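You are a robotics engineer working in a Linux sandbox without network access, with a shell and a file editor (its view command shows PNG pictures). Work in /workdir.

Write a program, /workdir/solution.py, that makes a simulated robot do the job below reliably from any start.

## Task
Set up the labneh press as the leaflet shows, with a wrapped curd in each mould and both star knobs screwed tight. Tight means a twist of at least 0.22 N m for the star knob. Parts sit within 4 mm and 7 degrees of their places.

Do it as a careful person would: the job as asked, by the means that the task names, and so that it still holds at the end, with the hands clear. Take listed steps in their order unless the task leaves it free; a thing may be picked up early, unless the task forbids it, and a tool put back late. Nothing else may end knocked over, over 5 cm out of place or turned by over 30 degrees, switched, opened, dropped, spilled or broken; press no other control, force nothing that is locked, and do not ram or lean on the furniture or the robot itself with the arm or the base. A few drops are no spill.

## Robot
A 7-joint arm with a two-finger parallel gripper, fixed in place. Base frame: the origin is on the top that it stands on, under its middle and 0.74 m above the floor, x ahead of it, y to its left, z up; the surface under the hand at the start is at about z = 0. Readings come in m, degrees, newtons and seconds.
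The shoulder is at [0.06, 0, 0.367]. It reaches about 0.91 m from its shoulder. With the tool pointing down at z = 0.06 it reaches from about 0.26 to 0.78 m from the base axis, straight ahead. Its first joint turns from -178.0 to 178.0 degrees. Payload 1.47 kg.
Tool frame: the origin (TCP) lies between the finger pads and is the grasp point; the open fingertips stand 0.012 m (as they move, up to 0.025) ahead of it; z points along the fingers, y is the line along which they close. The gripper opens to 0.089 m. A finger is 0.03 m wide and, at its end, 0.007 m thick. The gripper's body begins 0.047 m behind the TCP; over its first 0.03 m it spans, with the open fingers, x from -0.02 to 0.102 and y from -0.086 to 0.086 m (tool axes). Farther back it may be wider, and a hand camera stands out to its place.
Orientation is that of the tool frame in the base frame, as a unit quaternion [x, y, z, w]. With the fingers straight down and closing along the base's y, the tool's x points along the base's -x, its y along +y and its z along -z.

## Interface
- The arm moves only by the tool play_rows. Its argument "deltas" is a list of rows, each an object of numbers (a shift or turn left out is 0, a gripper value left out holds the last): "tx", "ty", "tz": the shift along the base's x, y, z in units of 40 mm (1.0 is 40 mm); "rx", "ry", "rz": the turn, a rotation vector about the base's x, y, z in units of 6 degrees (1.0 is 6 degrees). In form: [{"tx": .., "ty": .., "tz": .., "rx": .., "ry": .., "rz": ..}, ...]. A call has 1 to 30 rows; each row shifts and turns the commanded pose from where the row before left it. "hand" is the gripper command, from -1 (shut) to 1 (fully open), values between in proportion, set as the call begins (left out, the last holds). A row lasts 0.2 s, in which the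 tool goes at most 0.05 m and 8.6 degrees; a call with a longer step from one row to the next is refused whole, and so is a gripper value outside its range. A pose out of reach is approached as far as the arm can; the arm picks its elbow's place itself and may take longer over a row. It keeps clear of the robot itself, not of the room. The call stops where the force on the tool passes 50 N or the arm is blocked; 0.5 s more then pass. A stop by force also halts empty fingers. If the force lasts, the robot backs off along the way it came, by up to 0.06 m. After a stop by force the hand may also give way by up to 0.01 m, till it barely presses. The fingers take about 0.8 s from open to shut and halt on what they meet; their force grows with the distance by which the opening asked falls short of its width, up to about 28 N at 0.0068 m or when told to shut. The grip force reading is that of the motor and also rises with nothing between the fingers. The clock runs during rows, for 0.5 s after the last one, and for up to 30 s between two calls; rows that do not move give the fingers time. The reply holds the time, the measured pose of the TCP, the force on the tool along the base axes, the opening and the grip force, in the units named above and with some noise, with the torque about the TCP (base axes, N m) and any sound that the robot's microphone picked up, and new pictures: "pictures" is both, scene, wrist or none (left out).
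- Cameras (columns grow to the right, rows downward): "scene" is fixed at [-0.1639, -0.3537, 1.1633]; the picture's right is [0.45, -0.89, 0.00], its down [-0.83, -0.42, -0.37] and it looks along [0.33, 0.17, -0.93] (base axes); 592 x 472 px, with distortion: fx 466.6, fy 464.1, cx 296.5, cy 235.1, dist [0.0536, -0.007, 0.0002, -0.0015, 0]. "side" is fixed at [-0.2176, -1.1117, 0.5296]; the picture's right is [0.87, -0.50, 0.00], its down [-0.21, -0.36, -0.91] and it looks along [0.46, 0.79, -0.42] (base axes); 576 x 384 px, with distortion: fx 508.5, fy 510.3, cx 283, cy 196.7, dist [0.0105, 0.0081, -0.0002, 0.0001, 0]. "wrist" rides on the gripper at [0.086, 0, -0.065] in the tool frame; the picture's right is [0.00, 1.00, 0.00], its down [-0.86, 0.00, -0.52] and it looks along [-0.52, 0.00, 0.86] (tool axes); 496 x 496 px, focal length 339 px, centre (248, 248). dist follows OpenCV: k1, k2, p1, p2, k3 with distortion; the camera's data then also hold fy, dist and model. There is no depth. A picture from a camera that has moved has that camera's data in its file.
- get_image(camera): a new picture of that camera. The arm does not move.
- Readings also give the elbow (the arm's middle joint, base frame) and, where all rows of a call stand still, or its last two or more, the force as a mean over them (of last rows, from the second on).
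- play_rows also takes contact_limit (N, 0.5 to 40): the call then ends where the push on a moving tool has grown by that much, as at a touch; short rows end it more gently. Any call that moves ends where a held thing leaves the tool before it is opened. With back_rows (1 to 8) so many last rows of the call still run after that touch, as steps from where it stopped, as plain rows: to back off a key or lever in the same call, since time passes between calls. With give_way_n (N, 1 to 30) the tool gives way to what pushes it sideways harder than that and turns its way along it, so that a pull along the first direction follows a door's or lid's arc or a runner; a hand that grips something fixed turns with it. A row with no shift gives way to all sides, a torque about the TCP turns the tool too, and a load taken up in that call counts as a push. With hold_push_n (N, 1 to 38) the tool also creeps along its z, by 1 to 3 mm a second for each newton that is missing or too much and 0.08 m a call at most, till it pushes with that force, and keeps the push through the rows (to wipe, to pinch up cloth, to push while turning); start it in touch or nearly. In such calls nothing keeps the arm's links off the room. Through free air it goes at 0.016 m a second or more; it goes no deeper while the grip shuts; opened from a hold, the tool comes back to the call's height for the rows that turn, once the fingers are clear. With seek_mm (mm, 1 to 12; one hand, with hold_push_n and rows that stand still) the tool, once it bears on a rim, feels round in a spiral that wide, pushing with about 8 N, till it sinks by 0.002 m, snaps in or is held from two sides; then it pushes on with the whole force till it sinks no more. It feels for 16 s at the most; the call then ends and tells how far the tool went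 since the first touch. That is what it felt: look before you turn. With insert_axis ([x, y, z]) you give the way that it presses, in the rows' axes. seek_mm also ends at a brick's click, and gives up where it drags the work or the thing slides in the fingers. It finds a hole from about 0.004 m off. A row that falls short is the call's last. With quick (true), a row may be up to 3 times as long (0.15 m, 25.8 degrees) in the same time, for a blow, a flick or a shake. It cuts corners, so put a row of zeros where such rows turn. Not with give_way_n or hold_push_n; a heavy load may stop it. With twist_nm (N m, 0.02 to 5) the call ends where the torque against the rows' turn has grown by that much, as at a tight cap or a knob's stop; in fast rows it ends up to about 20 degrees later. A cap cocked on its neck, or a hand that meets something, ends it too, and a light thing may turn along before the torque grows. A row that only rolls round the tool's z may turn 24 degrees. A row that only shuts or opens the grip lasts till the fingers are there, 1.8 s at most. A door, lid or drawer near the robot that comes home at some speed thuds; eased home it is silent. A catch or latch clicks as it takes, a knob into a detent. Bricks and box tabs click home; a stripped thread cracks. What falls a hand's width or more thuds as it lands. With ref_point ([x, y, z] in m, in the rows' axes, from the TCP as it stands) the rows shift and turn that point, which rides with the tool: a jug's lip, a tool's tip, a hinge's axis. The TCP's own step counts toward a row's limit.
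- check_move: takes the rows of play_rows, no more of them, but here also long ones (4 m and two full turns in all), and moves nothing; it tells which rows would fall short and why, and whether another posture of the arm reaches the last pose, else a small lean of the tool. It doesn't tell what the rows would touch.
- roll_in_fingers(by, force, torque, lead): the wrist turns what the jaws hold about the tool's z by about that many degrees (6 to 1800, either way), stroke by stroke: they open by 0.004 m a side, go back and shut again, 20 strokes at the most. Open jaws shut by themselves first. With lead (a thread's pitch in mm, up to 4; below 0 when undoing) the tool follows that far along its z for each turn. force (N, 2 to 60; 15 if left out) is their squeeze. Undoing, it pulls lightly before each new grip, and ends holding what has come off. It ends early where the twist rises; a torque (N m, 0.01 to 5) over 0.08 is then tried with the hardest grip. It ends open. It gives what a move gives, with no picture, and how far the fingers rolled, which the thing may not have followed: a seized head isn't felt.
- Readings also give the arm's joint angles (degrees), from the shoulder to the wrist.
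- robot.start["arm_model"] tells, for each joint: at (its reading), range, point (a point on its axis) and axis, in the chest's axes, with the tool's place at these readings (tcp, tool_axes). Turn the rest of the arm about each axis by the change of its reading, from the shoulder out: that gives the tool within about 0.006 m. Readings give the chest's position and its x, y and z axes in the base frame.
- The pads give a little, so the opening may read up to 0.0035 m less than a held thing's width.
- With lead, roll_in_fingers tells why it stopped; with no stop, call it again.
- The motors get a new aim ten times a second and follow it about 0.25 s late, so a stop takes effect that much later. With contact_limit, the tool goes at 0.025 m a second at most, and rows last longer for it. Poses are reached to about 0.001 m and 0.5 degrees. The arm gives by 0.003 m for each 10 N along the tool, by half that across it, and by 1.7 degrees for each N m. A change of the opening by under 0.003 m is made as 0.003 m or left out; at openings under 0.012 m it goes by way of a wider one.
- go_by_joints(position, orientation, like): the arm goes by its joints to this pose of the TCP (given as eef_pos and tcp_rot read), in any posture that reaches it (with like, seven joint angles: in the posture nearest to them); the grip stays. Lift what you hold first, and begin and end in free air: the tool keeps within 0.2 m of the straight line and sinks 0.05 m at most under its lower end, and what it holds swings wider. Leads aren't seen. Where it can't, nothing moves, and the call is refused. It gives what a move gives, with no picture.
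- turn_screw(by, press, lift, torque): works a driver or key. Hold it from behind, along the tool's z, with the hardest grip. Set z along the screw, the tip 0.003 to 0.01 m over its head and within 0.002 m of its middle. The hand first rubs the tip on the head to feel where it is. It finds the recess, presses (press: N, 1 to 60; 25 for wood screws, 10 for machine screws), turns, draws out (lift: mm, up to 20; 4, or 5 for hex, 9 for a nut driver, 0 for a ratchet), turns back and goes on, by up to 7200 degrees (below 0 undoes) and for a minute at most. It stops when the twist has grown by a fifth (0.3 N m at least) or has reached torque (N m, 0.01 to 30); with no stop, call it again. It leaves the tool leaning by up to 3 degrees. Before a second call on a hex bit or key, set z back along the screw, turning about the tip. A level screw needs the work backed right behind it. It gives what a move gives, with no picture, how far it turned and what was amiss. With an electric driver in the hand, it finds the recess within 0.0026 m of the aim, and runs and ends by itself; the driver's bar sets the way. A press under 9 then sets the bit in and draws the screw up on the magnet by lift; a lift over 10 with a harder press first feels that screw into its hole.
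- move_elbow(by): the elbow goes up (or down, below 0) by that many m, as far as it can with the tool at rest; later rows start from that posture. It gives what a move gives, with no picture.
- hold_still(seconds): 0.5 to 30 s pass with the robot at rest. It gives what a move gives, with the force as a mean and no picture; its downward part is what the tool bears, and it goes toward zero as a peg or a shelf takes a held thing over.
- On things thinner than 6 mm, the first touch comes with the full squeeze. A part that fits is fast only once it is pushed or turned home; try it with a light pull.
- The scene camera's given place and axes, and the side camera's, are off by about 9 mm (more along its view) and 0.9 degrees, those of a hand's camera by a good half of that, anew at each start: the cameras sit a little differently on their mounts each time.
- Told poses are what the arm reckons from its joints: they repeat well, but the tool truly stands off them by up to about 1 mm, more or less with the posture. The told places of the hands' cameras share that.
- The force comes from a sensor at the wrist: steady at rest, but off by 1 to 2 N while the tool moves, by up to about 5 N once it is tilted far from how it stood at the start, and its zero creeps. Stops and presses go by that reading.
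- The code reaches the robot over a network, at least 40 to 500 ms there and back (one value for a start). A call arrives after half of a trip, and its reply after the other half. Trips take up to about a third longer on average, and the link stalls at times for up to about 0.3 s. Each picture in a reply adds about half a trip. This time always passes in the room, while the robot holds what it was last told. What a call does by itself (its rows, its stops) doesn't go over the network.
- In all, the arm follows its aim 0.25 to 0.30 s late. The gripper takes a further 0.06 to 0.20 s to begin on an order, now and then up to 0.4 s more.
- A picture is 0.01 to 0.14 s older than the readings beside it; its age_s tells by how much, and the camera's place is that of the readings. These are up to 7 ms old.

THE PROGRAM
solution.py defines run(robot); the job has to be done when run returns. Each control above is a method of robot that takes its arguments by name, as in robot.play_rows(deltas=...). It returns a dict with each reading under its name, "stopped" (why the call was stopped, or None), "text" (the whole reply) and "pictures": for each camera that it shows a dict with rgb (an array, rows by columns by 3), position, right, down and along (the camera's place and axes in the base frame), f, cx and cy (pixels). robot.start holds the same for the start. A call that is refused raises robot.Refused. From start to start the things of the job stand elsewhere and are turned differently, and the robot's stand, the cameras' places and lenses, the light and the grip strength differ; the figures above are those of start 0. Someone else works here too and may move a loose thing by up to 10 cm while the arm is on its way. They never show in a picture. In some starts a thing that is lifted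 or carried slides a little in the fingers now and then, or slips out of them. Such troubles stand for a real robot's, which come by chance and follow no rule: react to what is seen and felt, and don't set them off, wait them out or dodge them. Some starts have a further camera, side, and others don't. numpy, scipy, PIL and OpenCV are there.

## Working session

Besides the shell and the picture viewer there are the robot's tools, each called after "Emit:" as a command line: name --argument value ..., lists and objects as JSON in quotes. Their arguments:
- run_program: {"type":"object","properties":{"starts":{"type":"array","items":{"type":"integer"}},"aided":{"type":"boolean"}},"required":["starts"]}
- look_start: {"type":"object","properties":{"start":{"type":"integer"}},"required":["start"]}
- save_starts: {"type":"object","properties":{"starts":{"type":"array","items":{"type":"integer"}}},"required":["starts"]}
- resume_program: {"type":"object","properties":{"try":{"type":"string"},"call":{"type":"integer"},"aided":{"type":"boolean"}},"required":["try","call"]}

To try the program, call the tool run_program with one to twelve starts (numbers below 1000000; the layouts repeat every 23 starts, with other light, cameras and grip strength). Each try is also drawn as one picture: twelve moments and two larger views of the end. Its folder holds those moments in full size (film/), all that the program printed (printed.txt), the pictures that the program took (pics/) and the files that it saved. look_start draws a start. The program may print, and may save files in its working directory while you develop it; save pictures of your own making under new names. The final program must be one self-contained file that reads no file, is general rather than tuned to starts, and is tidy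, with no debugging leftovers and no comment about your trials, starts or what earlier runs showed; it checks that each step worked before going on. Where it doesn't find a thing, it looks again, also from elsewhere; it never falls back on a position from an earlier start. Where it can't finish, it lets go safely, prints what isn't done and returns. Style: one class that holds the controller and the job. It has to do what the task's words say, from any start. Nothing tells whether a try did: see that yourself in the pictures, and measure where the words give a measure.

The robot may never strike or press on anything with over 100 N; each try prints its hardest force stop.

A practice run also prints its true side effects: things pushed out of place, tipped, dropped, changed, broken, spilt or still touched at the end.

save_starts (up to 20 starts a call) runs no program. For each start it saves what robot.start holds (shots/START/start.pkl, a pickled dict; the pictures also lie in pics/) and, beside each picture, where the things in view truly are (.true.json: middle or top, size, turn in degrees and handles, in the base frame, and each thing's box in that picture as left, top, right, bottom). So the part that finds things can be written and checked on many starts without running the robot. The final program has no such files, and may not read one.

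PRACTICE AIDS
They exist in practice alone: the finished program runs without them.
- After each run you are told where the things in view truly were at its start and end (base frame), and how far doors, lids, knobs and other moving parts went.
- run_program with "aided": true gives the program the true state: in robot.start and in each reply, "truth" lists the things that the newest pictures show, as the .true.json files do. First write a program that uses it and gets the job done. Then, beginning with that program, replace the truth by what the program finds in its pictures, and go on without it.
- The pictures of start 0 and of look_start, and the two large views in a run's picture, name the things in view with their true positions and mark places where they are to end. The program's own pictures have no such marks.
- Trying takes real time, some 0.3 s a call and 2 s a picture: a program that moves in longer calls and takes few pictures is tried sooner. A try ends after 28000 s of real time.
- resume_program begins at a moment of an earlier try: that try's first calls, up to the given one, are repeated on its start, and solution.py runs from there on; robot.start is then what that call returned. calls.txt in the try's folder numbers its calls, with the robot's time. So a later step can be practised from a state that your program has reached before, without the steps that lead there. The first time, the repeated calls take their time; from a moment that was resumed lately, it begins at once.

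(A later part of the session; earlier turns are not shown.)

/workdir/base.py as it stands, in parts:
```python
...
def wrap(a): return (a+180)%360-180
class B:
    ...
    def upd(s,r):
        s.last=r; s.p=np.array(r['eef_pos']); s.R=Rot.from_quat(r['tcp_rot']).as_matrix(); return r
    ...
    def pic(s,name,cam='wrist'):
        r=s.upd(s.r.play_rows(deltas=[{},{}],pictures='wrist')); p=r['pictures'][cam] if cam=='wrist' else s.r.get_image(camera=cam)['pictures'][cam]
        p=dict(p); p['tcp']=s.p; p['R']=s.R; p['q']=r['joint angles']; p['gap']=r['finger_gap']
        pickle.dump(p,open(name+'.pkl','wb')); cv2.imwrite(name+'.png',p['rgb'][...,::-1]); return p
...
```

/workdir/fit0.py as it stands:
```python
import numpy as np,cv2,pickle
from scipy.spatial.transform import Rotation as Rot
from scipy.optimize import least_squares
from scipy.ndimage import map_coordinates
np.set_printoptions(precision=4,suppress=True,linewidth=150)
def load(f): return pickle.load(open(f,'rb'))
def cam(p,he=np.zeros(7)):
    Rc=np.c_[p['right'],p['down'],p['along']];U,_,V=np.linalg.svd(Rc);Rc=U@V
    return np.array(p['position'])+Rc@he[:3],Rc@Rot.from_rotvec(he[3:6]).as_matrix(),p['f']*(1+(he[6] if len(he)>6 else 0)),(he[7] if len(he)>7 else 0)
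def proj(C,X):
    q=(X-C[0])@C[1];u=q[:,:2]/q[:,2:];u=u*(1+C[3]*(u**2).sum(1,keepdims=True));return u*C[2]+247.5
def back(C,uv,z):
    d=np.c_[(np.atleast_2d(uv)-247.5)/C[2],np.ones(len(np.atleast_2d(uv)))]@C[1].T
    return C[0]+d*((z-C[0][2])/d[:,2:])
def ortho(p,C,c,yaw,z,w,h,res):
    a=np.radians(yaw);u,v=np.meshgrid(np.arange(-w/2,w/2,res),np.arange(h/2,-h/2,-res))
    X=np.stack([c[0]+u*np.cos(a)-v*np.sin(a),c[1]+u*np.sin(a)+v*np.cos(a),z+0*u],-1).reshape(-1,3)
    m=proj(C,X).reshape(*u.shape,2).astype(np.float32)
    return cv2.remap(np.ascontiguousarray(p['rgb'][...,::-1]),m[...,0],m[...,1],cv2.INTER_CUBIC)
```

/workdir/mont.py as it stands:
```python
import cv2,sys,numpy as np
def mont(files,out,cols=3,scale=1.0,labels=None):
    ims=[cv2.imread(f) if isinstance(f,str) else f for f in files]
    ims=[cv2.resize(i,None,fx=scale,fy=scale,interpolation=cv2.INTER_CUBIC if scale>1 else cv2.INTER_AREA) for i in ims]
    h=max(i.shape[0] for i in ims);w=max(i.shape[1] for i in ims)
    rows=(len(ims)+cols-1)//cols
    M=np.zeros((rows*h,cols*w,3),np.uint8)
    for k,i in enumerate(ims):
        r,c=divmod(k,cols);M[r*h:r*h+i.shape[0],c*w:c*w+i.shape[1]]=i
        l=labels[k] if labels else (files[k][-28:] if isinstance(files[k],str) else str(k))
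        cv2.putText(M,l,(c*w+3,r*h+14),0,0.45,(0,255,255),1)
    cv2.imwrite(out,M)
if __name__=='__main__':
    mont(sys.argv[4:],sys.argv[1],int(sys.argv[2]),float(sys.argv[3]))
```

Emit:
run_program --starts '[19]'

```text
start 19: the program ran to its end; ended at 408 s after 256 calls; force stops 0; side effects: none; picture: runs/007_start19/film.png
truly, at the start (base frame, m): press base middle [0.445, -0.13, 0.072], turned -12.0 degrees; whey tray middle [0.258, 0.036, 0.01], turned 6.0 degrees; press bar middle [0.294, 0.263, 0.009], turned -88.0 degrees; cheese mould middle [0.099, 0.348, 0.028], turned 17.0 degrees; wrapped curd middle [0.101, -0.412, 0.02], turned 157.0 degrees; wooden plunger middle [0.388, 0.277, 0.017], turned -83.0 degrees; thrust collar middle [0.231, -0.551, 0.005], turned -43.0 degrees; cheese mould middle [0.46, 0.047, 0.028], turned 177.0 degrees; wrapped curd middle [0.355, -0.437, 0.02], turned -162.0 degrees; wooden plunger middle [0.169, 0.229, 0.017], turned 73.0 degrees; thrust collar middle [0.103, -0.34, 0.005], turned -107.0 degrees; star knob middle [0.449, -0.363, 0.011], turned -4.0 degrees; star knob middle [0.184, -0.21, 0.011], turned 163.0 degrees; slate board middle [0.35, -0.315, 0.004], turned -90.0 degrees
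truly, at the end (base frame, m): press base middle [0.445, -0.13, 0.072], turned -12.0 degrees; whey tray middle [0.258, 0.036, 0.01], turned 6.0 degrees; press bar middle [0.294, 0.263, 0.009], turned -88.0 degrees; cheese mould middle [0.099, 0.348, 0.028], turned 17.0 degrees; wrapped curd middle [0.101, -0.412, 0.02], turned 157.0 degrees; wooden plunger middle [0.388, 0.277, 0.017], turned -83.0 degrees; thrust collar middle [0.231, -0.551, 0.005], turned -43.0 degrees; cheese mould middle [0.46, 0.047, 0.028], turned 177.0 degrees; wrapped curd middle [0.355, -0.437, 0.02], turned -162.0 degrees; wooden plunger middle [0.169, 0.229, 0.017], turned 73.0 degrees; thrust collar middle [0.103, -0.34, 0.005], turned -107.0 degrees; star knob middle [0.449, -0.363, 0.011], turned -4.0 degrees; star knob middle [0.184, -0.21, 0.011], turned 163.0 degrees; slate board middle [0.35, -0.315, 0.004], turned -90.0 degrees; ring burr middle [0.21, -0.81, 0.011], turned -90.0 degrees; cone burr middle [0.305, -0.82, 0.012], turned -90.0 degrees
[(0.089, 0.0888, 0.0124, 0.8), (0.07, 0.07, 0.0188, 0.9), (0.058, 0.058, 0.0215, 1.1), (0.049, 0.0489, 0.0232, 0.5), (0.036, 0.036, 0.0247, 0.7), (0.03, 0.03, 0.0251, 0.2), (0.02, 0.02, 0.0255, 0.4), (0.0, 0.0, 0.0244, 0.6)]
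```

```bash
cd /workdir
cat > ba.py <<'E'
from fit0 import *
import glob,sys
D='runs/007_start19/'
P=[load(D+f'base{k}.pkl') for k in range(10)]
for p in P[:3]:
    Rc=np.c_[p['right'],p['down'],p['along']]
    print(p['R'].T@(p['position']-p['tcp']),(p['R'].T@Rc).T.ravel())
he=np.zeros(8);zs=.025;c=[.445,-.13];yaw=-12
res=.0005
for it in range(4):
    O=[cv2.cvtColor(ortho(p,cam(p,he),c,yaw,zs,.25,.13,res),cv2.COLOR_BGR2GRAY).astype(np.float32) for p in P]
    O=[cv2.GaussianBlur(o,(0,0),1)-cv2.GaussianBlur(o,(0,0),5) for o in O]
    obs=[];a=np.radians(yaw);W=20;S=24 if it==0 else 6
    grid=[(x,y) for x in range(50,460,30) for y in range(50,220,30)]
    def world(x,y):
        u=-.125+x*res;v=.065-y*res;return np.array([[c[0]+u*np.cos(a)-v*np.sin(a),c[1]+u*np.sin(a)+v*np.cos(a),zs]])
    for j,(x,y) in enumerate(grid):
        t=O[0][y-W:y+W+1,x-W:x+W+1]
        if np.abs(t).max()>25:continue
        for k,o in enumerate(O):
            w=o[y-W-S:y+W+S+1,x-W-S:x+W+S+1]
            m=cv2.matchTemplate(w,t,cv2.TM_CCOEFF_NORMED);_,v,_,(i0,j0)=cv2.minMaxLoc(m)
            if v<.75 or not(0<i0<m.shape[1]-1 and 0<j0<m.shape[0]-1):continue
            dx=.5*(m[j0,i0-1]-m[j0,i0+1])/(m[j0,i0-1]-2*v+m[j0,i0+1]);dy=.5*(m[j0-1,i0]-m[j0+1,i0])/(m[j0-1,i0]-2*v+m[j0+1,i0])
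            obs.append((j,k,*proj(cam(P[k],he),world(x+i0-S+dx,y+j0-S+dy))[0]))
    obs=np.array(obs);J=obs[:,0].astype(int);K=obs[:,1].astype(int)
    def r(x):
        X=np.zeros((len(obs),3))
        for k in range(10): X[K==k]=back(cam(P[k],x[:8]),obs[K==k,2:],x[8])
        M=np.array([X[J==j].mean(0) for j in J]);return np.r_[(X-M)[:,:2].ravel()*1000,x[6]*(1 if it==3 else 1e4),x[7]*(1 if it==3 else 1e4)]
    s=least_squares(r,np.r_[he,zs],loss='soft_l1',f_scale=.3,x_scale=.001);print(len(obs),s.x*1000,s.fun.std())
    if it<3:he=s.x[:8];zs=s.x[8];keep=s
e=keep.fun[:-2].reshape(-1,2)
for k in range(10):print(k,(K==k).sum(),P[k]['q'], r(keep.x)[:-2].reshape(-1,2)[K==k].mean(0))
np.save('he19.npy',he)
E
python3 ba.py; cd runs/007_start19; python3 ../../mont.py /tmp/m.png 4 0.9 rod[0-4].png gap49.png hand?.png
```

```text
[ 0.0847 -0.0006 -0.0647] [ 0.0004  1.0001 -0.0007 -0.8573 -0.0001 -0.515  -0.5149  0.0007  0.8573]
[ 0.0848 -0.0005 -0.0638] [ 0.0003  0.9999  0.0004 -0.8568  0.0004 -0.5158 -0.5158 -0.0001  0.8567]
[ 0.086   0.0012 -0.0637] [ 0.002   1.      0.0006 -0.8557  0.0019 -0.5175 -0.5175  0.0005  0.8558]
512 [-2.3138  2.2977  2.6627 -7.1952  0.7454 -0.5901  0.0002  0.     23.2671] 0.1907952413129356
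579 [-2.3822  2.3604  3.7562 -7.0286  0.9491 -0.6962  0.0001  0.     23.3326] 0.1830280376913585
580 [-2.4165  2.324   4.0705 -7.1443  1.0699 -0.6468  0.0002  0.     23.3631] 0.18982044218086372
580 [-2.4335  2.3074  3.8165 -7.1944  1.1298 -0.6742  1.7129  0.     23.3835] 0.18636668787236393
0 69 [4.8, -34.6, -34.1, 166.3, -36.7, 17.0, 15.7] [0.137  0.0224]
1 59 [-17.9, 8.3, 0.4, 118.8, -0.2, 52.8, -5.2] [0.0168 0.0277]
2 63 [-20.3, 0.0, -6.3, 137.2, -0.4, 42.9, 76.0] [-0.1248 -0.1367]
3 57 [-26.2, -0.7, 21.6, 137.7, -32.2, 51.0, 119.7] [0.1971 0.0454]
4 58 [-15.5, -2.5, 5.1, 140.1, 0.3, 42.4, -88.6] [ 0.0381 -0.0085]
5 58 [-24.1, 3.9, -8.5, 131.4, 28.4, 57.6, -128.9] [ 0.0004 -0.1418]
6 56 [-26.6, 18.1, -3.5, 107.3, 6.5, 63.3, 26.7] [-0.1069 -0.0789]
7 41 [-5.4, 15.0, 0.9, 111.8, -7.4, 61.6, -35.3] [-0.3568  0.1564]
8 60 [-43.5, -16.8, 14.4, 145.8, 5.1, 50.8, 117.2] [0.0059 0.0759]
9 59 [3.5, -21.0, -14.4, 149.5, -6.7, 51.2, -135.8] [0.0715 0.0852]
```

View /tmp/m.png

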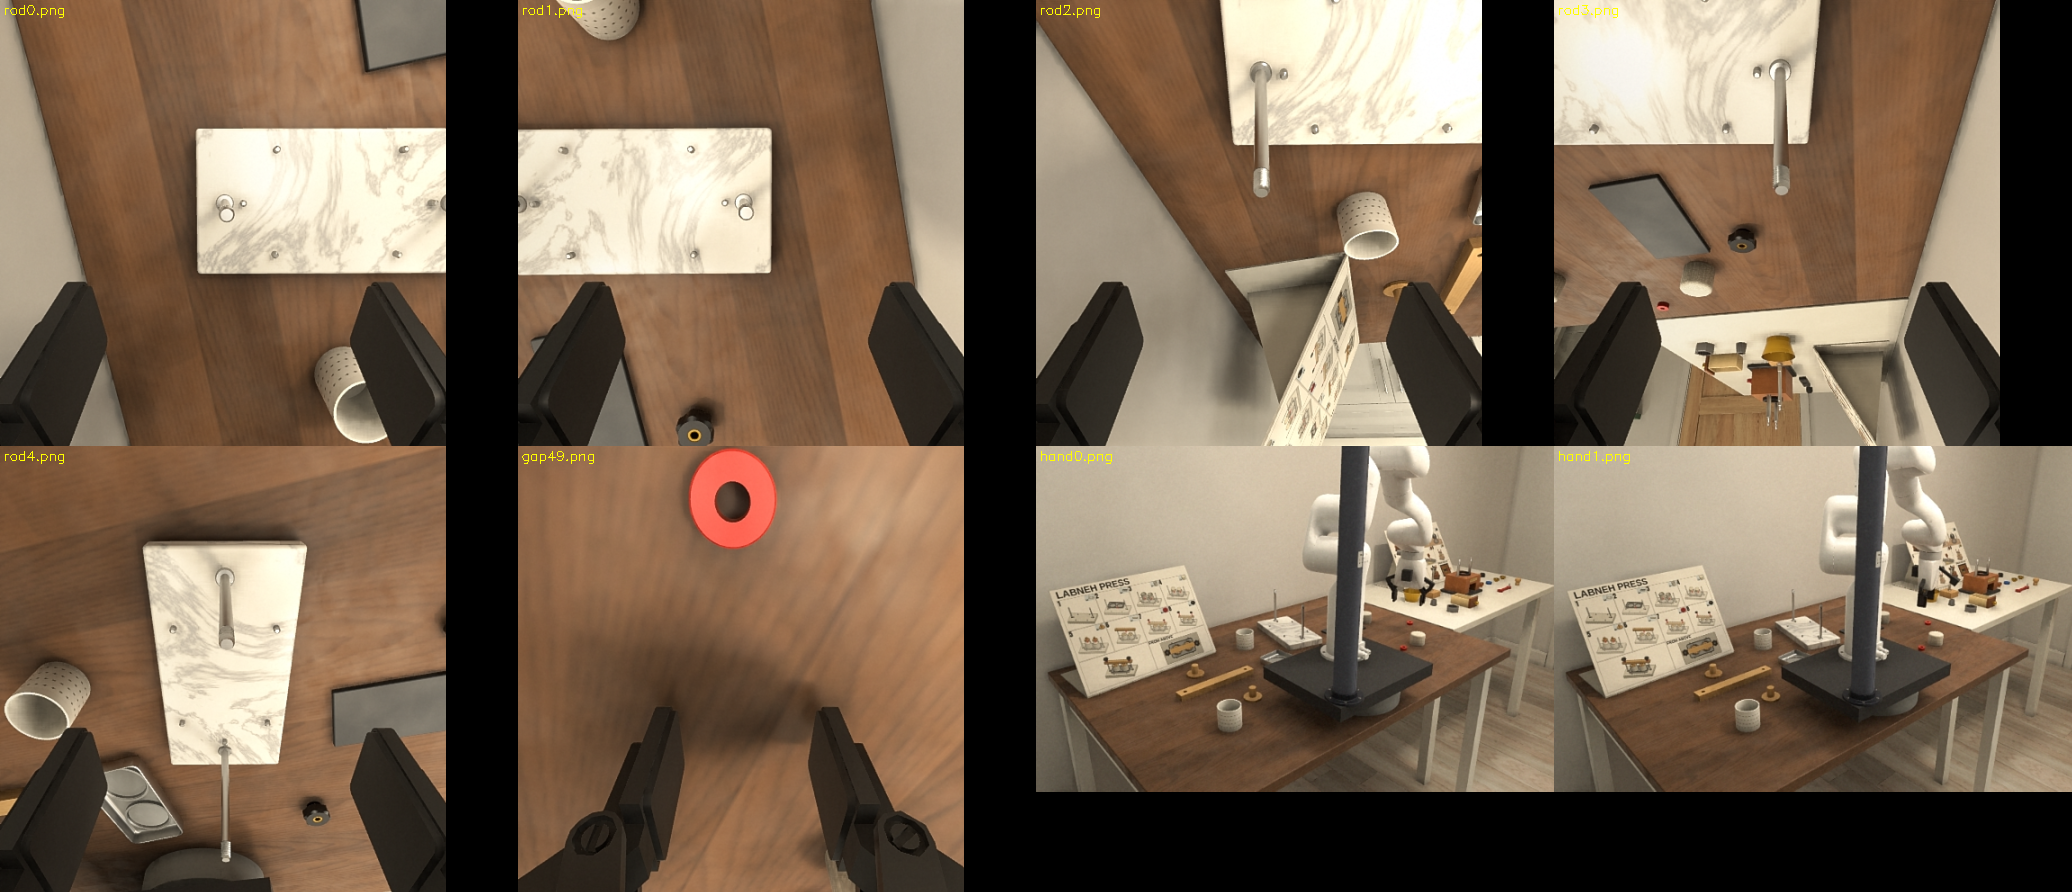

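```bash
cd /workdir; python3 - <<'E'
from fit0 import *
import glob
for D in ('runs/007_start19/',):
  for f in sorted(glob.glob(D+'*.pkl'))[::3]:
    p=load(f)
    if 'fy' in p:continue
    Rc=np.c_[p['right'],p['down'],p['along']]
    R=Rc@np.array([[0,1,0],[-.8563,0,-.5165],[-.5165,0,.8563]])
    print(f[-10:],p['tcp'],(p['position']-p['tcp']-R@[.086,0,-.0645])*1000,Rot.from_matrix(R@p['R'].T).as_rotvec(degrees=True).round(2),p['q'][:3])
for s in range(0,40,4):
    d=load(f'shots/{s}/start.pkl');p=d['pictures']['wrist'];Rc=np.c_[p['right'],p['down'],p['along']]
    R=Rc@np.array([[0,1,0],[-.8563,0,-.5165],[-.5165,0,.8563]])
    print(s,(p['position']-d['eef_pos']-R@[.086,0,-.0645])*1000,(np.array(d['arm_model']['tcp'])+d['chest position']-d['eef_pos'])*1000)
E
```

```text
9/bar0.pkl [0.2871 0.2546 0.1747] [-1.132   1.0408 -0.3692] [-0.17  0.02  0.05] [29.1, -14.8, 29.5]
9/bar3.pkl [0.2608 0.2917 0.1688] [-1.5553  0.9104 -0.4053] [-0.01 -0.02  0.09] [57.9, -4.5, -2.5]
/base1.pkl [ 0.5277 -0.1478  0.2576] [-1.038   0.6939 -0.7875] [ 0.01 -0.05  0.02] [-17.9, 8.3, 0.4]
/base4.pkl [ 0.4574 -0.073   0.2146] [-1.0291  0.9034 -0.5192] [ 0.02 -0.07 -0.01] [-15.5, -2.5, 5.1]
/base7.pkl [ 0.5435 -0.0605  0.2393] [-0.882   0.9001 -0.4351] [-0.07 -0.01  0.07] [-5.4, 15.0, 0.9]
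9/col0.pkl [ 0.2221 -0.5212  0.0672] [-1.1159  0.229  -0.5129] [ 0.07  0.04 -0.  ] [-80.3, 35.8, 2.8]
9/col3.pkl [ 0.218  -0.5552  0.0755] [-0.5905  0.5765 -0.4654] [-0.13  0.04 -0.  ] [-73.9, 41.9, -0.2]
/curd1.pkl [ 0.364  -0.4498  0.1184] [-1.0222  0.5185 -0.8332] [-0.01  0.03  0.06] [-54.9, 37.0, -1.2]
/curd4.pkl [ 0.3449 -0.4711  0.112 ] [-1.2272  0.2395 -0.4272] [ 0.01 -0.06 -0.04] [-81.7, 48.7, 22.3]
/gap30.pkl [ 0.1996 -0.4799  0.0354] [-0.7141  0.249  -0.4017] [-0.06 -0.02 -0.03] [-70.4, 37.4, -3.0]
/gap58.pkl [ 0.2001 -0.4796  0.0353] [-0.8022  0.5045 -0.6336] [-0.   -0.04 -0.02] [-70.8, 37.4, -2.6]
/knob1.pkl [ 0.4464 -0.3602  0.0875] [-1.1835  0.4238 -0.4832] [ 0.04 -0.02  0.02] [-43.0, 38.4, 0.1]
/knob4.pkl [ 0.4483 -0.3734  0.0855] [-1.1677  0.2368 -0.7271] [-0.02 -0.02  0.02] [-56.3, 46.8, 7.5]
mould2.pkl [0.1055 0.347  0.139 ] [-0.8983  0.8923 -0.7192] [-0.03  0.    0.08] [67.7, 0.3, 14.8]
19/pl0.pkl [0.3672 0.2588 0.0973] [-1.2569  0.9808 -0.4499] [-0.06  0.02  0.02] [60.0, 19.0, -30.4]
19/pl3.pkl [0.3907 0.2741 0.1022] [-1.3253  1.1061 -0.4331] [-0.02 -0.09  0.12] [40.4, 18.2, -0.7]
9/rod1.pkl [ 0.5352 -0.1857  0.204 ] [-0.9103  1.0754 -0.2182] [-0.1  -0.01 -0.01] [-35.1, 22.2, 5.1]
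9/rod4.pkl [ 0.5291 -0.1475  0.2148] [-1.0941  0.7679 -0.7511] [0.04 0.07 0.08] [-14.1, 12.6, -3.5]
/tray2.pkl [0.2633 0.0087 0.1434] [-0.8949  0.3717 -0.6374] [-0.02 -0.03  0.  ] [48.1, -58.3, -68.9]
0 [ 1.0496  0.1509 -0.4473] [-0.2  0.   0. ]
4 [ 0.2701  0.7643 -0.6375] [ 0.2 -0.1 -0.1]
8 [-0.2345 -0.7479 -0.3293] [ 0.2 -0.1 -0.2]
12 [-1.2736  0.6721 -0.5015] [ 0.  -0.2  0.1]
16 [ 0.1833  0.5986 -0.3873] [-0.2  0.2  0. ]
20 [-3.4849  1.1321 -2.5512] [-0.1  0.1  0. ]
24 [-0.5604 -0.6304 -0.0514] [ 0.2  0.1 -0. ]
28 [-0.3763  0.8821 -0.0694] [-0.4 -0.1  0.2]
32 [-0.4286  1.5305 -0.8153] [0.2 0.4 0.1]
36 [ 0.2138 -0.757  -0.1834] [ 0.1 -0.1  0.2]
```

```bash
cd /workdir; ls -la --time-style=full-iso runs/007_start19/{solution.py,printed.txt,pics/000_wrist.png,base0.pkl,hand1.pkl} | cut -c30-
cat > geo.py <<'E'
from fit0 import *
D='runs/007_start19/'
he=np.load('he19.npy')
def prof(img,uv,n,R):
    s=np.arange(-R,R+.01,.25);P=uv[:,None]+s[None,:,None]*n[:,None]
    v=np.stack([map_coordinates(img[...,c],[P[...,1],P[...,0]],order=1,mode='nearest') for c in range(3)],-1)
    g=np.linalg.norm(v[:,4:]-v[:,:-4],axis=-1);return s[2:-2],g
def fit(names,model,x0,Rs=(5,3,2,1.5,1.5),draw=None,he=he):
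    P=[load(D+n+'.pkl') for n in names];C=[cam(p,he) for p in P]
    I=[cv2.GaussianBlur(p['rgb'].astype(np.float32),(0,0),.6) for p in P];x=np.array(x0,float)
    for R in Rs:
        obs=[]
        for c,im in zip(C,I):
            X,T,m=model(x,c[0]);uv=proj(c,X);t=proj(c,X+T*1e-4)-uv;t/=np.linalg.norm(t,axis=1)[:,None];n=np.c_[-t[:,1],t[:,0]]
            s,g=prof(im,uv,n,R+.5);k=g.argmax(1);k=np.clip(k,1,len(s)-2);i=np.arange(len(k))
            a,b,d=g[i,k-1],g[i,k],g[i,k+1];o=s[k]+.125*(a-d)/np.minimum(a-2*b+d,-1e-6)
            ok=m&(b>=a)&(b>=d)&(b>10)&(uv>4).all(1)&(uv<491).all(1)&~((uv[:,1]>315)&(abs(uv[:,0]-248)>110))
            obs.append((ok,uv+n*o[:,None],n))
        def r(x):return np.concatenate([((proj(c,model(x,c[0])[0])-p)*n).sum(1)[ok] for c,(ok,p,n) in zip(C,obs)])
        s=least_squares(r,x,loss='cauchy',f_scale=.4,x_scale=.001);x=s.x
    if draw is not None:
        for c,p,(ok,q,n) in zip(C,P,obs):
            X,T,m=model(x,c[0]);uv=proj(c,X);lo=uv.min(0)-8;w=(uv.max(0)+8-lo).max();k=330/w
            im=cv2.warpAffine(p['rgb'][...,::-1],np.array([[k,0,-lo[0]*k],[0,k,-lo[1]*k]]),(330,330),flags=cv2.INTER_CUBIC)
            for u in (uv[m]-lo)*k:cv2.circle(im,tuple(np.round(u).astype(int)),0,(0,255,0),-1)
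            draw.append(im)
    return x,np.median(abs(s.fun)),len(s.fun)
def circ(x,y,z,r,near=None,n=48):
    a=np.arange(n)*2*np.pi/n;u=np.c_[np.cos(a),np.sin(a),0*a];X=[x,y,z]+r*u
    return X,np.c_[-u[:,1],u[:,0],0*a],(np.ones(n,bool) if near is None else ((near-X)*u).sum(1)>0.02)
def cat(*c):return tuple(np.concatenate(k) for k in zip(*c))
def rect(x,y,a,z,l,w,near=None,n=20,f=.85):
    s=np.linspace(-f,f,n);o=np.ones(n);R=Rot.from_euler('z',a*1000,degrees=True).as_matrix()
    X=np.concatenate([np.c_[s*l/2,o*w/2,0*o],np.c_[s*l/2,-o*w/2,0*o],np.c_[o*l/2,s*w/2,0*o],np.c_[-o*l/2,s*w/2,0*o]])@R.T+[x,y,z]
    T=np.repeat([[1,0,0],[1,0,0],[0,1,0],[0,1,0]],n,0)@R.T;N=np.repeat([[0,1,0],[0,-1,0],[1,0,0],[-1,0,0]],n,0)@R.T
    return X,T,(np.ones(4*n,bool) if near is None else ((near-X)*N).sum(1)>0.02)
if __name__=='__main__':
    from mont import mont
    dr=[];N=lambda n,k=(0,1,2,3,4):[n+str(i) for i in k]
    def go(l,names,model,x0,**k):
        d=[];x,e,n=fit(names,model,np.array(x0)/1000,draw=d,**k);print(l,(x*1000).round(2),round(e,2),n);dr.append(d[min(1,len(d)-1)]);return x*1000
    go('collar z r rh zb',N('col'),lambda x,c:cat(circ(*x[:4]),circ(*x[:3],x[4]),circ(*x[:2],x[5],x[3],c)),[231,-551,10,11,4.5,0])
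    go('knob z rbrass rh',N('knob'),lambda x,c:cat(circ(*x[:4]),circ(*x[:3],x[4])),[449,-363,22,6,3.6],Rs=(3,2,1.5,1.5))
    go('curd z r zb',N('curd'),lambda x,c:cat(circ(*x[:4]),circ(*x[:2],x[4],x[3],c)),[355,-437,39,24,1])
    go('pl z r zd rd zb',N('pl'),lambda x,c:cat(circ(*x[:4]),circ(*x[:2],*x[4:6]),circ(*x[:2],x[6],x[5],c)),[388,277,34,9,8,25,0])
    go('mould z r ri zb rb',N('mould'),lambda x,c:cat(circ(*x[:4]),circ(*x[:3],x[4]),circ(*x[:2],x[5],x[6],c)),[99,348,56,29,26.5,0,29],Rs=(2.5,2,1.5,1.5))
    def bar(x,c):
        u=np.array([np.cos(np.radians(x[2]*1000)),np.sin(np.radians(x[2]*1000))])
        return cat(rect(*x[:6]),circ(*(x[:2]+u*x[6]),x[3],x[7],n=16),circ(*(x[:2]-u*x[6]),x[3],x[7],n=16))
    go('bar a z l w h r',N('bar'),bar,[294,263,-88,18,240,30,100,4.5])
    x=go('tray a z l w',N('tray',(1,2,3,4)),lambda x,c:rect(*x[:6],f=.75),[258,36,6,20,160,85],Rs=(3,2,1.5))
    def rings(y,c):
        u=np.array([np.cos(np.radians(x[2])),np.sin(np.radians(x[2]))])
        return cat(*[circ(*(x[:2]/1000+k*u*y[0]),y[1],r) for k in(-1,1) for r in y[2:]])
    go('rings d z ri ro',N('tray',(1,2,3,4)),rings,[36,5,30.5,33.5],Rs=(2,1.5,1.5))
    go('slab a z l w',N('base',range(10)),lambda x,c:rect(*x[:6]),[445,-130,-12,23,250,130],Rs=(3,2,1.5))
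    go('rod top z r',N('rod'),lambda x,c:circ(*x[:4]),[543,-151,145,3.2],Rs=(3,2,1.5))
    mont(dr,'/tmp/m.png',5,1.15)
E
python3 geo.py
```

```text
22 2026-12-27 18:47:02.665737569 +0000 runs/007_start19/base0.pkl
34 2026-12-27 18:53:14.624917973 +0000 runs/007_start19/hand1.pkl
07 1970-01-01 00:00:00.000000000 +0000 runs/007_start19/pics/000_wrist.png
25 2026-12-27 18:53:14.630505767 +0000 runs/007_start19/printed.txt
17 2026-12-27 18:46:57.221581752 +0000 runs/007_start19/solution.py
collar z r rh zb [ 230.42 -550.58    8.81   10.88    4.47   -0.85] 0.32 545
knob z rbrass rh [ 448.14 -362.33   20.6     6.34    4.21] 0.32 480
curd z r zb [ 354.14 -436.59   36.13   24.12    2.22] 0.4 263
pl z r zd rd zb [386.91 278.23  32.62   9.77   6.25  25.15   0.53] 0.26 466
mould z r ri zb rb [ 98.12 348.88  55.2   29.18  26.79   0.28  28.88] 0.26 516
bar a z l w h r [292.65 263.86 -88.19  16.93 240.25  29.99 100.18   4.71] 0.15 550
tray a z l w [257.06  36.2    6.38  18.77 159.45  84.7 ] 0.26 301
rings d z ri ro [36.63  5.16 30.49 33.48] 0.63 453
slab a z l w [ 444.67 -129.91  -11.65   21.95  249.65  129.54] 0.23 747
rod top z r [ 542.34 -149.6   144.01    3.03] 0.27 222
```

View /tmp/m.png

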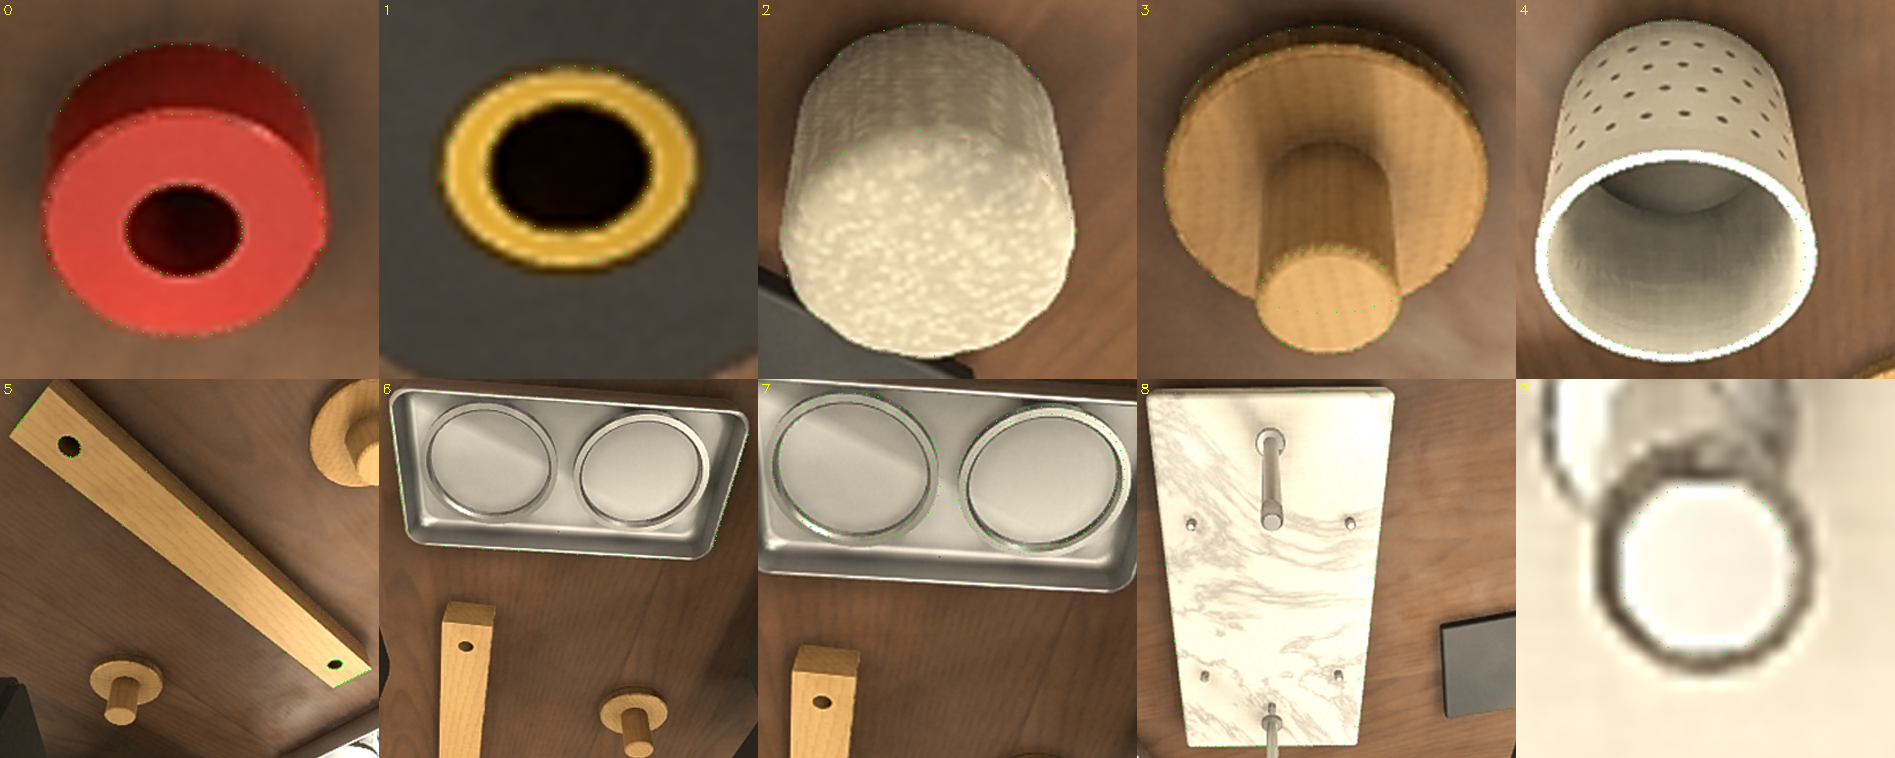

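```bash
cd /workdir; cp fit0.py fit0_told.py; python3 - <<'E'
s=open('fit0.py').read()
s=s.replace("    return np.array(p['position'])+Rc@he[:3]","    R=Rc@np.array([[0,1,0],[-.8563,0,-.5165],[-.5165,0,.8563]])\n    return p['tcp']+R@[.086,0,-.0645]+Rc@he[:3]")
open('fit0.py','w').write(s)
E
python3 ba.py | tail -14 | cut -c1-150; python3 geo.py
```

```text
543 [-2.3282  1.7813  3.2291 -8.2818  1.0441 -1.4423  0.0003  0.     23.9751] 0.21025759838775282
554 [-2.1484  1.6472  2.3942 -8.5852  0.4305  0.7057  0.0001  0.     23.9065] 0.2200137521790659
554 [-2.1786  1.6837  2.2918 -8.4916  0.5504 -0.0001  0.0003  0.     23.8954] 0.21618150420398202
555 [-2.1744  1.6037  2.133  -8.6806  0.5651  0.0606  5.0172  0.     23.9606] 0.2160629601465964
0 66 [4.8, -34.6, -34.1, 166.3, -36.7, 17.0, 15.7] [ 0.1535 -0.0292]
1 57 [-17.9, 8.3, 0.4, 118.8, -0.2, 52.8, -5.2] [ 0.0148 -0.0123]
2 61 [-20.3, 0.0, -6.3, 137.2, -0.4, 42.9, 76.0] [-0.0532  0.0665]
3 53 [-26.2, -0.7, 21.6, 137.7, -32.2, 51.0, 119.7] [0.0722 0.0813]
4 55 [-15.5, -2.5, 5.1, 140.1, 0.3, 42.4, -88.6] [0.1038 0.1429]
5 57 [-24.1, 3.9, -8.5, 131.4, 28.4, 57.6, -128.9] [-0.1889 -0.112 ]
6 56 [-26.6, 18.1, -3.5, 107.3, 6.5, 63.3, 26.7] [-0.0291 -0.0942]
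7 37 [-5.4, 15.0, 0.9, 111.8, -7.4, 61.6, -35.3] [-0.2803  0.0759]
8 57 [-43.5, -16.8, 14.4, 145.8, 5.1, 50.8, 117.2] [-0.0423  0.0257]
9 56 [3.5, -21.0, -14.4, 149.5, -6.7, 51.2, -135.8] [ 0.1414 -0.1109]
collar z r rh zb [ 231.34 -551.2     8.82   11.14    4.53   -0.59] 0.37 536
knob z rbrass rh [ 449.18 -363.08   20.65    6.45    4.26] 0.35 478
curd z r zb [ 355.14 -437.33   36.43   24.3     2.03] 0.36 251
pl z r zd rd zb [388.15 277.25  32.69   9.93   6.07  25.48   6.1 ] 0.25 491
mould z r ri zb rb [ 99.25 348.08  55.57  29.5   27.01   1.08  29.47] 0.23 531
bar a z l w h r [293.99 262.98 -88.24  17.48 241.77  30.18 100.82   4.72] 0.17 549
tray a z l w [258.12  35.44   6.3   19.18 160.8   85.31] 0.22 311
rings d z ri ro [37.16  4.53 30.19 33.63] 0.52 478
slab a z l w [ 445.69 -130.66  -11.69   22.46  250.93  130.22] 0.21 743
rod top z r [ 543.6  -150.59  143.69    3.09] 0.28 227
```

```bash
cd /workdir
python3 - <<'E'
from fit0 import *
from mont import mont
he=np.load('he19.npy');ims=[]
for g in (89,49,20):
    p=load(f'runs/007_start19/gap{g}.pkl');C=cam(p,he)
    y,z=np.meshgrid(np.arange(-.005,.075,.0002),np.arange(.03,-.05,-.0002))
    X=np.stack([0*y+.015,y,z],-1).reshape(-1,3)@p['R'].T+p['tcp']
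    m=proj(C,X).reshape(*y.shape,2).astype(np.float32)
    im=cv2.remap(np.ascontiguousarray(p['rgb'][...,::-1]),m[...,0],m[...,1],cv2.INTER_CUBIC);im=(255*(im/255.)**.5).astype(np.uint8)
    for k in range(0,400,50):im[k,::3]=(0,255,0);im[::3,k+25]=(0,255,0)
    ims.append(im)
mont(ims,'/tmp/m.png',3,1.2,['89 (y from 0 by 10, z from 30 by -10)','49','20'])
E
cat base.py > solution.py; cat >> solution.py <<'E'
O=np.array([.06,0,0])
def Rz(a):return Rot.from_euler('z',a,degrees=True).as_matrix()
def pose(k):
    r,az,z,spin,lx,ly=k
    return O+Rz(az)@[r,0,z],Rz(az)@Rot.from_rotvec([lx,ly,0],degrees=True).as_matrix()@Rz(spin)@np.diag([1,-1,-1.])
def arc(b,k0,k1):
    k0=np.array(k0,float);k1=np.array(k1,float)
    n=int(max(np.hypot(np.hypot(k1[0]-k0[0],k1[2]-k0[2]),np.radians(k1[1]-k0[1])*max(k0[0],k1[0]))/.045,(abs(k1[1]+k1[3]-k0[1]-k0[3])+np.abs(k1[4:]-k0[4:]).sum())/7.5))+1
    rows=[];p,R=b.p,b.R
    for i in range(1,n+1):
        p1,R1=pose(k0+(k1-k0)*i/n);rv=Rot.from_matrix(R1@R.T).as_rotvec(degrees=True)
        rows.append(dict(zip(('tx','ty','tz','rx','ry','rz'),map(float,[*((p1-p)/.04),*(rv/6)]))));p,R=p1,R1
    while rows:
        r=b.upd(b.r.play_rows(deltas=rows[:30]));rows=rows[30:]
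    print(k1,r['joint angles'],r['stopped'],r.get('out of reach, approached as far as the arm can'))
    return k1
def run(robot):
    b=B(robot)
    az=np.degrees(np.arctan2(b.p[1],b.p[0]-.06));spin=wrap(np.degrees(np.arctan2(b.R[1,0],b.R[0,0]))-az)
    q7=robot.start['joint angles'][6]
    if abs(spin+q7)>180:spin-=360*np.sign(spin)
    k=[np.hypot(b.p[0]-.06,b.p[1]),az,b.p[2],spin,0,0]
    k=arc(b,k,[.38,az,.36,spin*.8,0,0]);k=arc(b,k,[.38,az,.36,0,0,0])
    r=b.upd(robot.move_elbow(by=.3));print(r['joint angles'],r['elbow'])
    for i,a in enumerate((80,35,-10,-55,-100)):
        k=arc(b,k,[.485,a,.40,0,0,-36]);b.pic(f's{i}')
    for i,a in enumerate((-90,-35,10,60)):
        k=arc(b,k,[.33,a,.33,0,0,-10]);b.pic(f's{i+5}')
    print('done')
E
```

```text
(no output)
```

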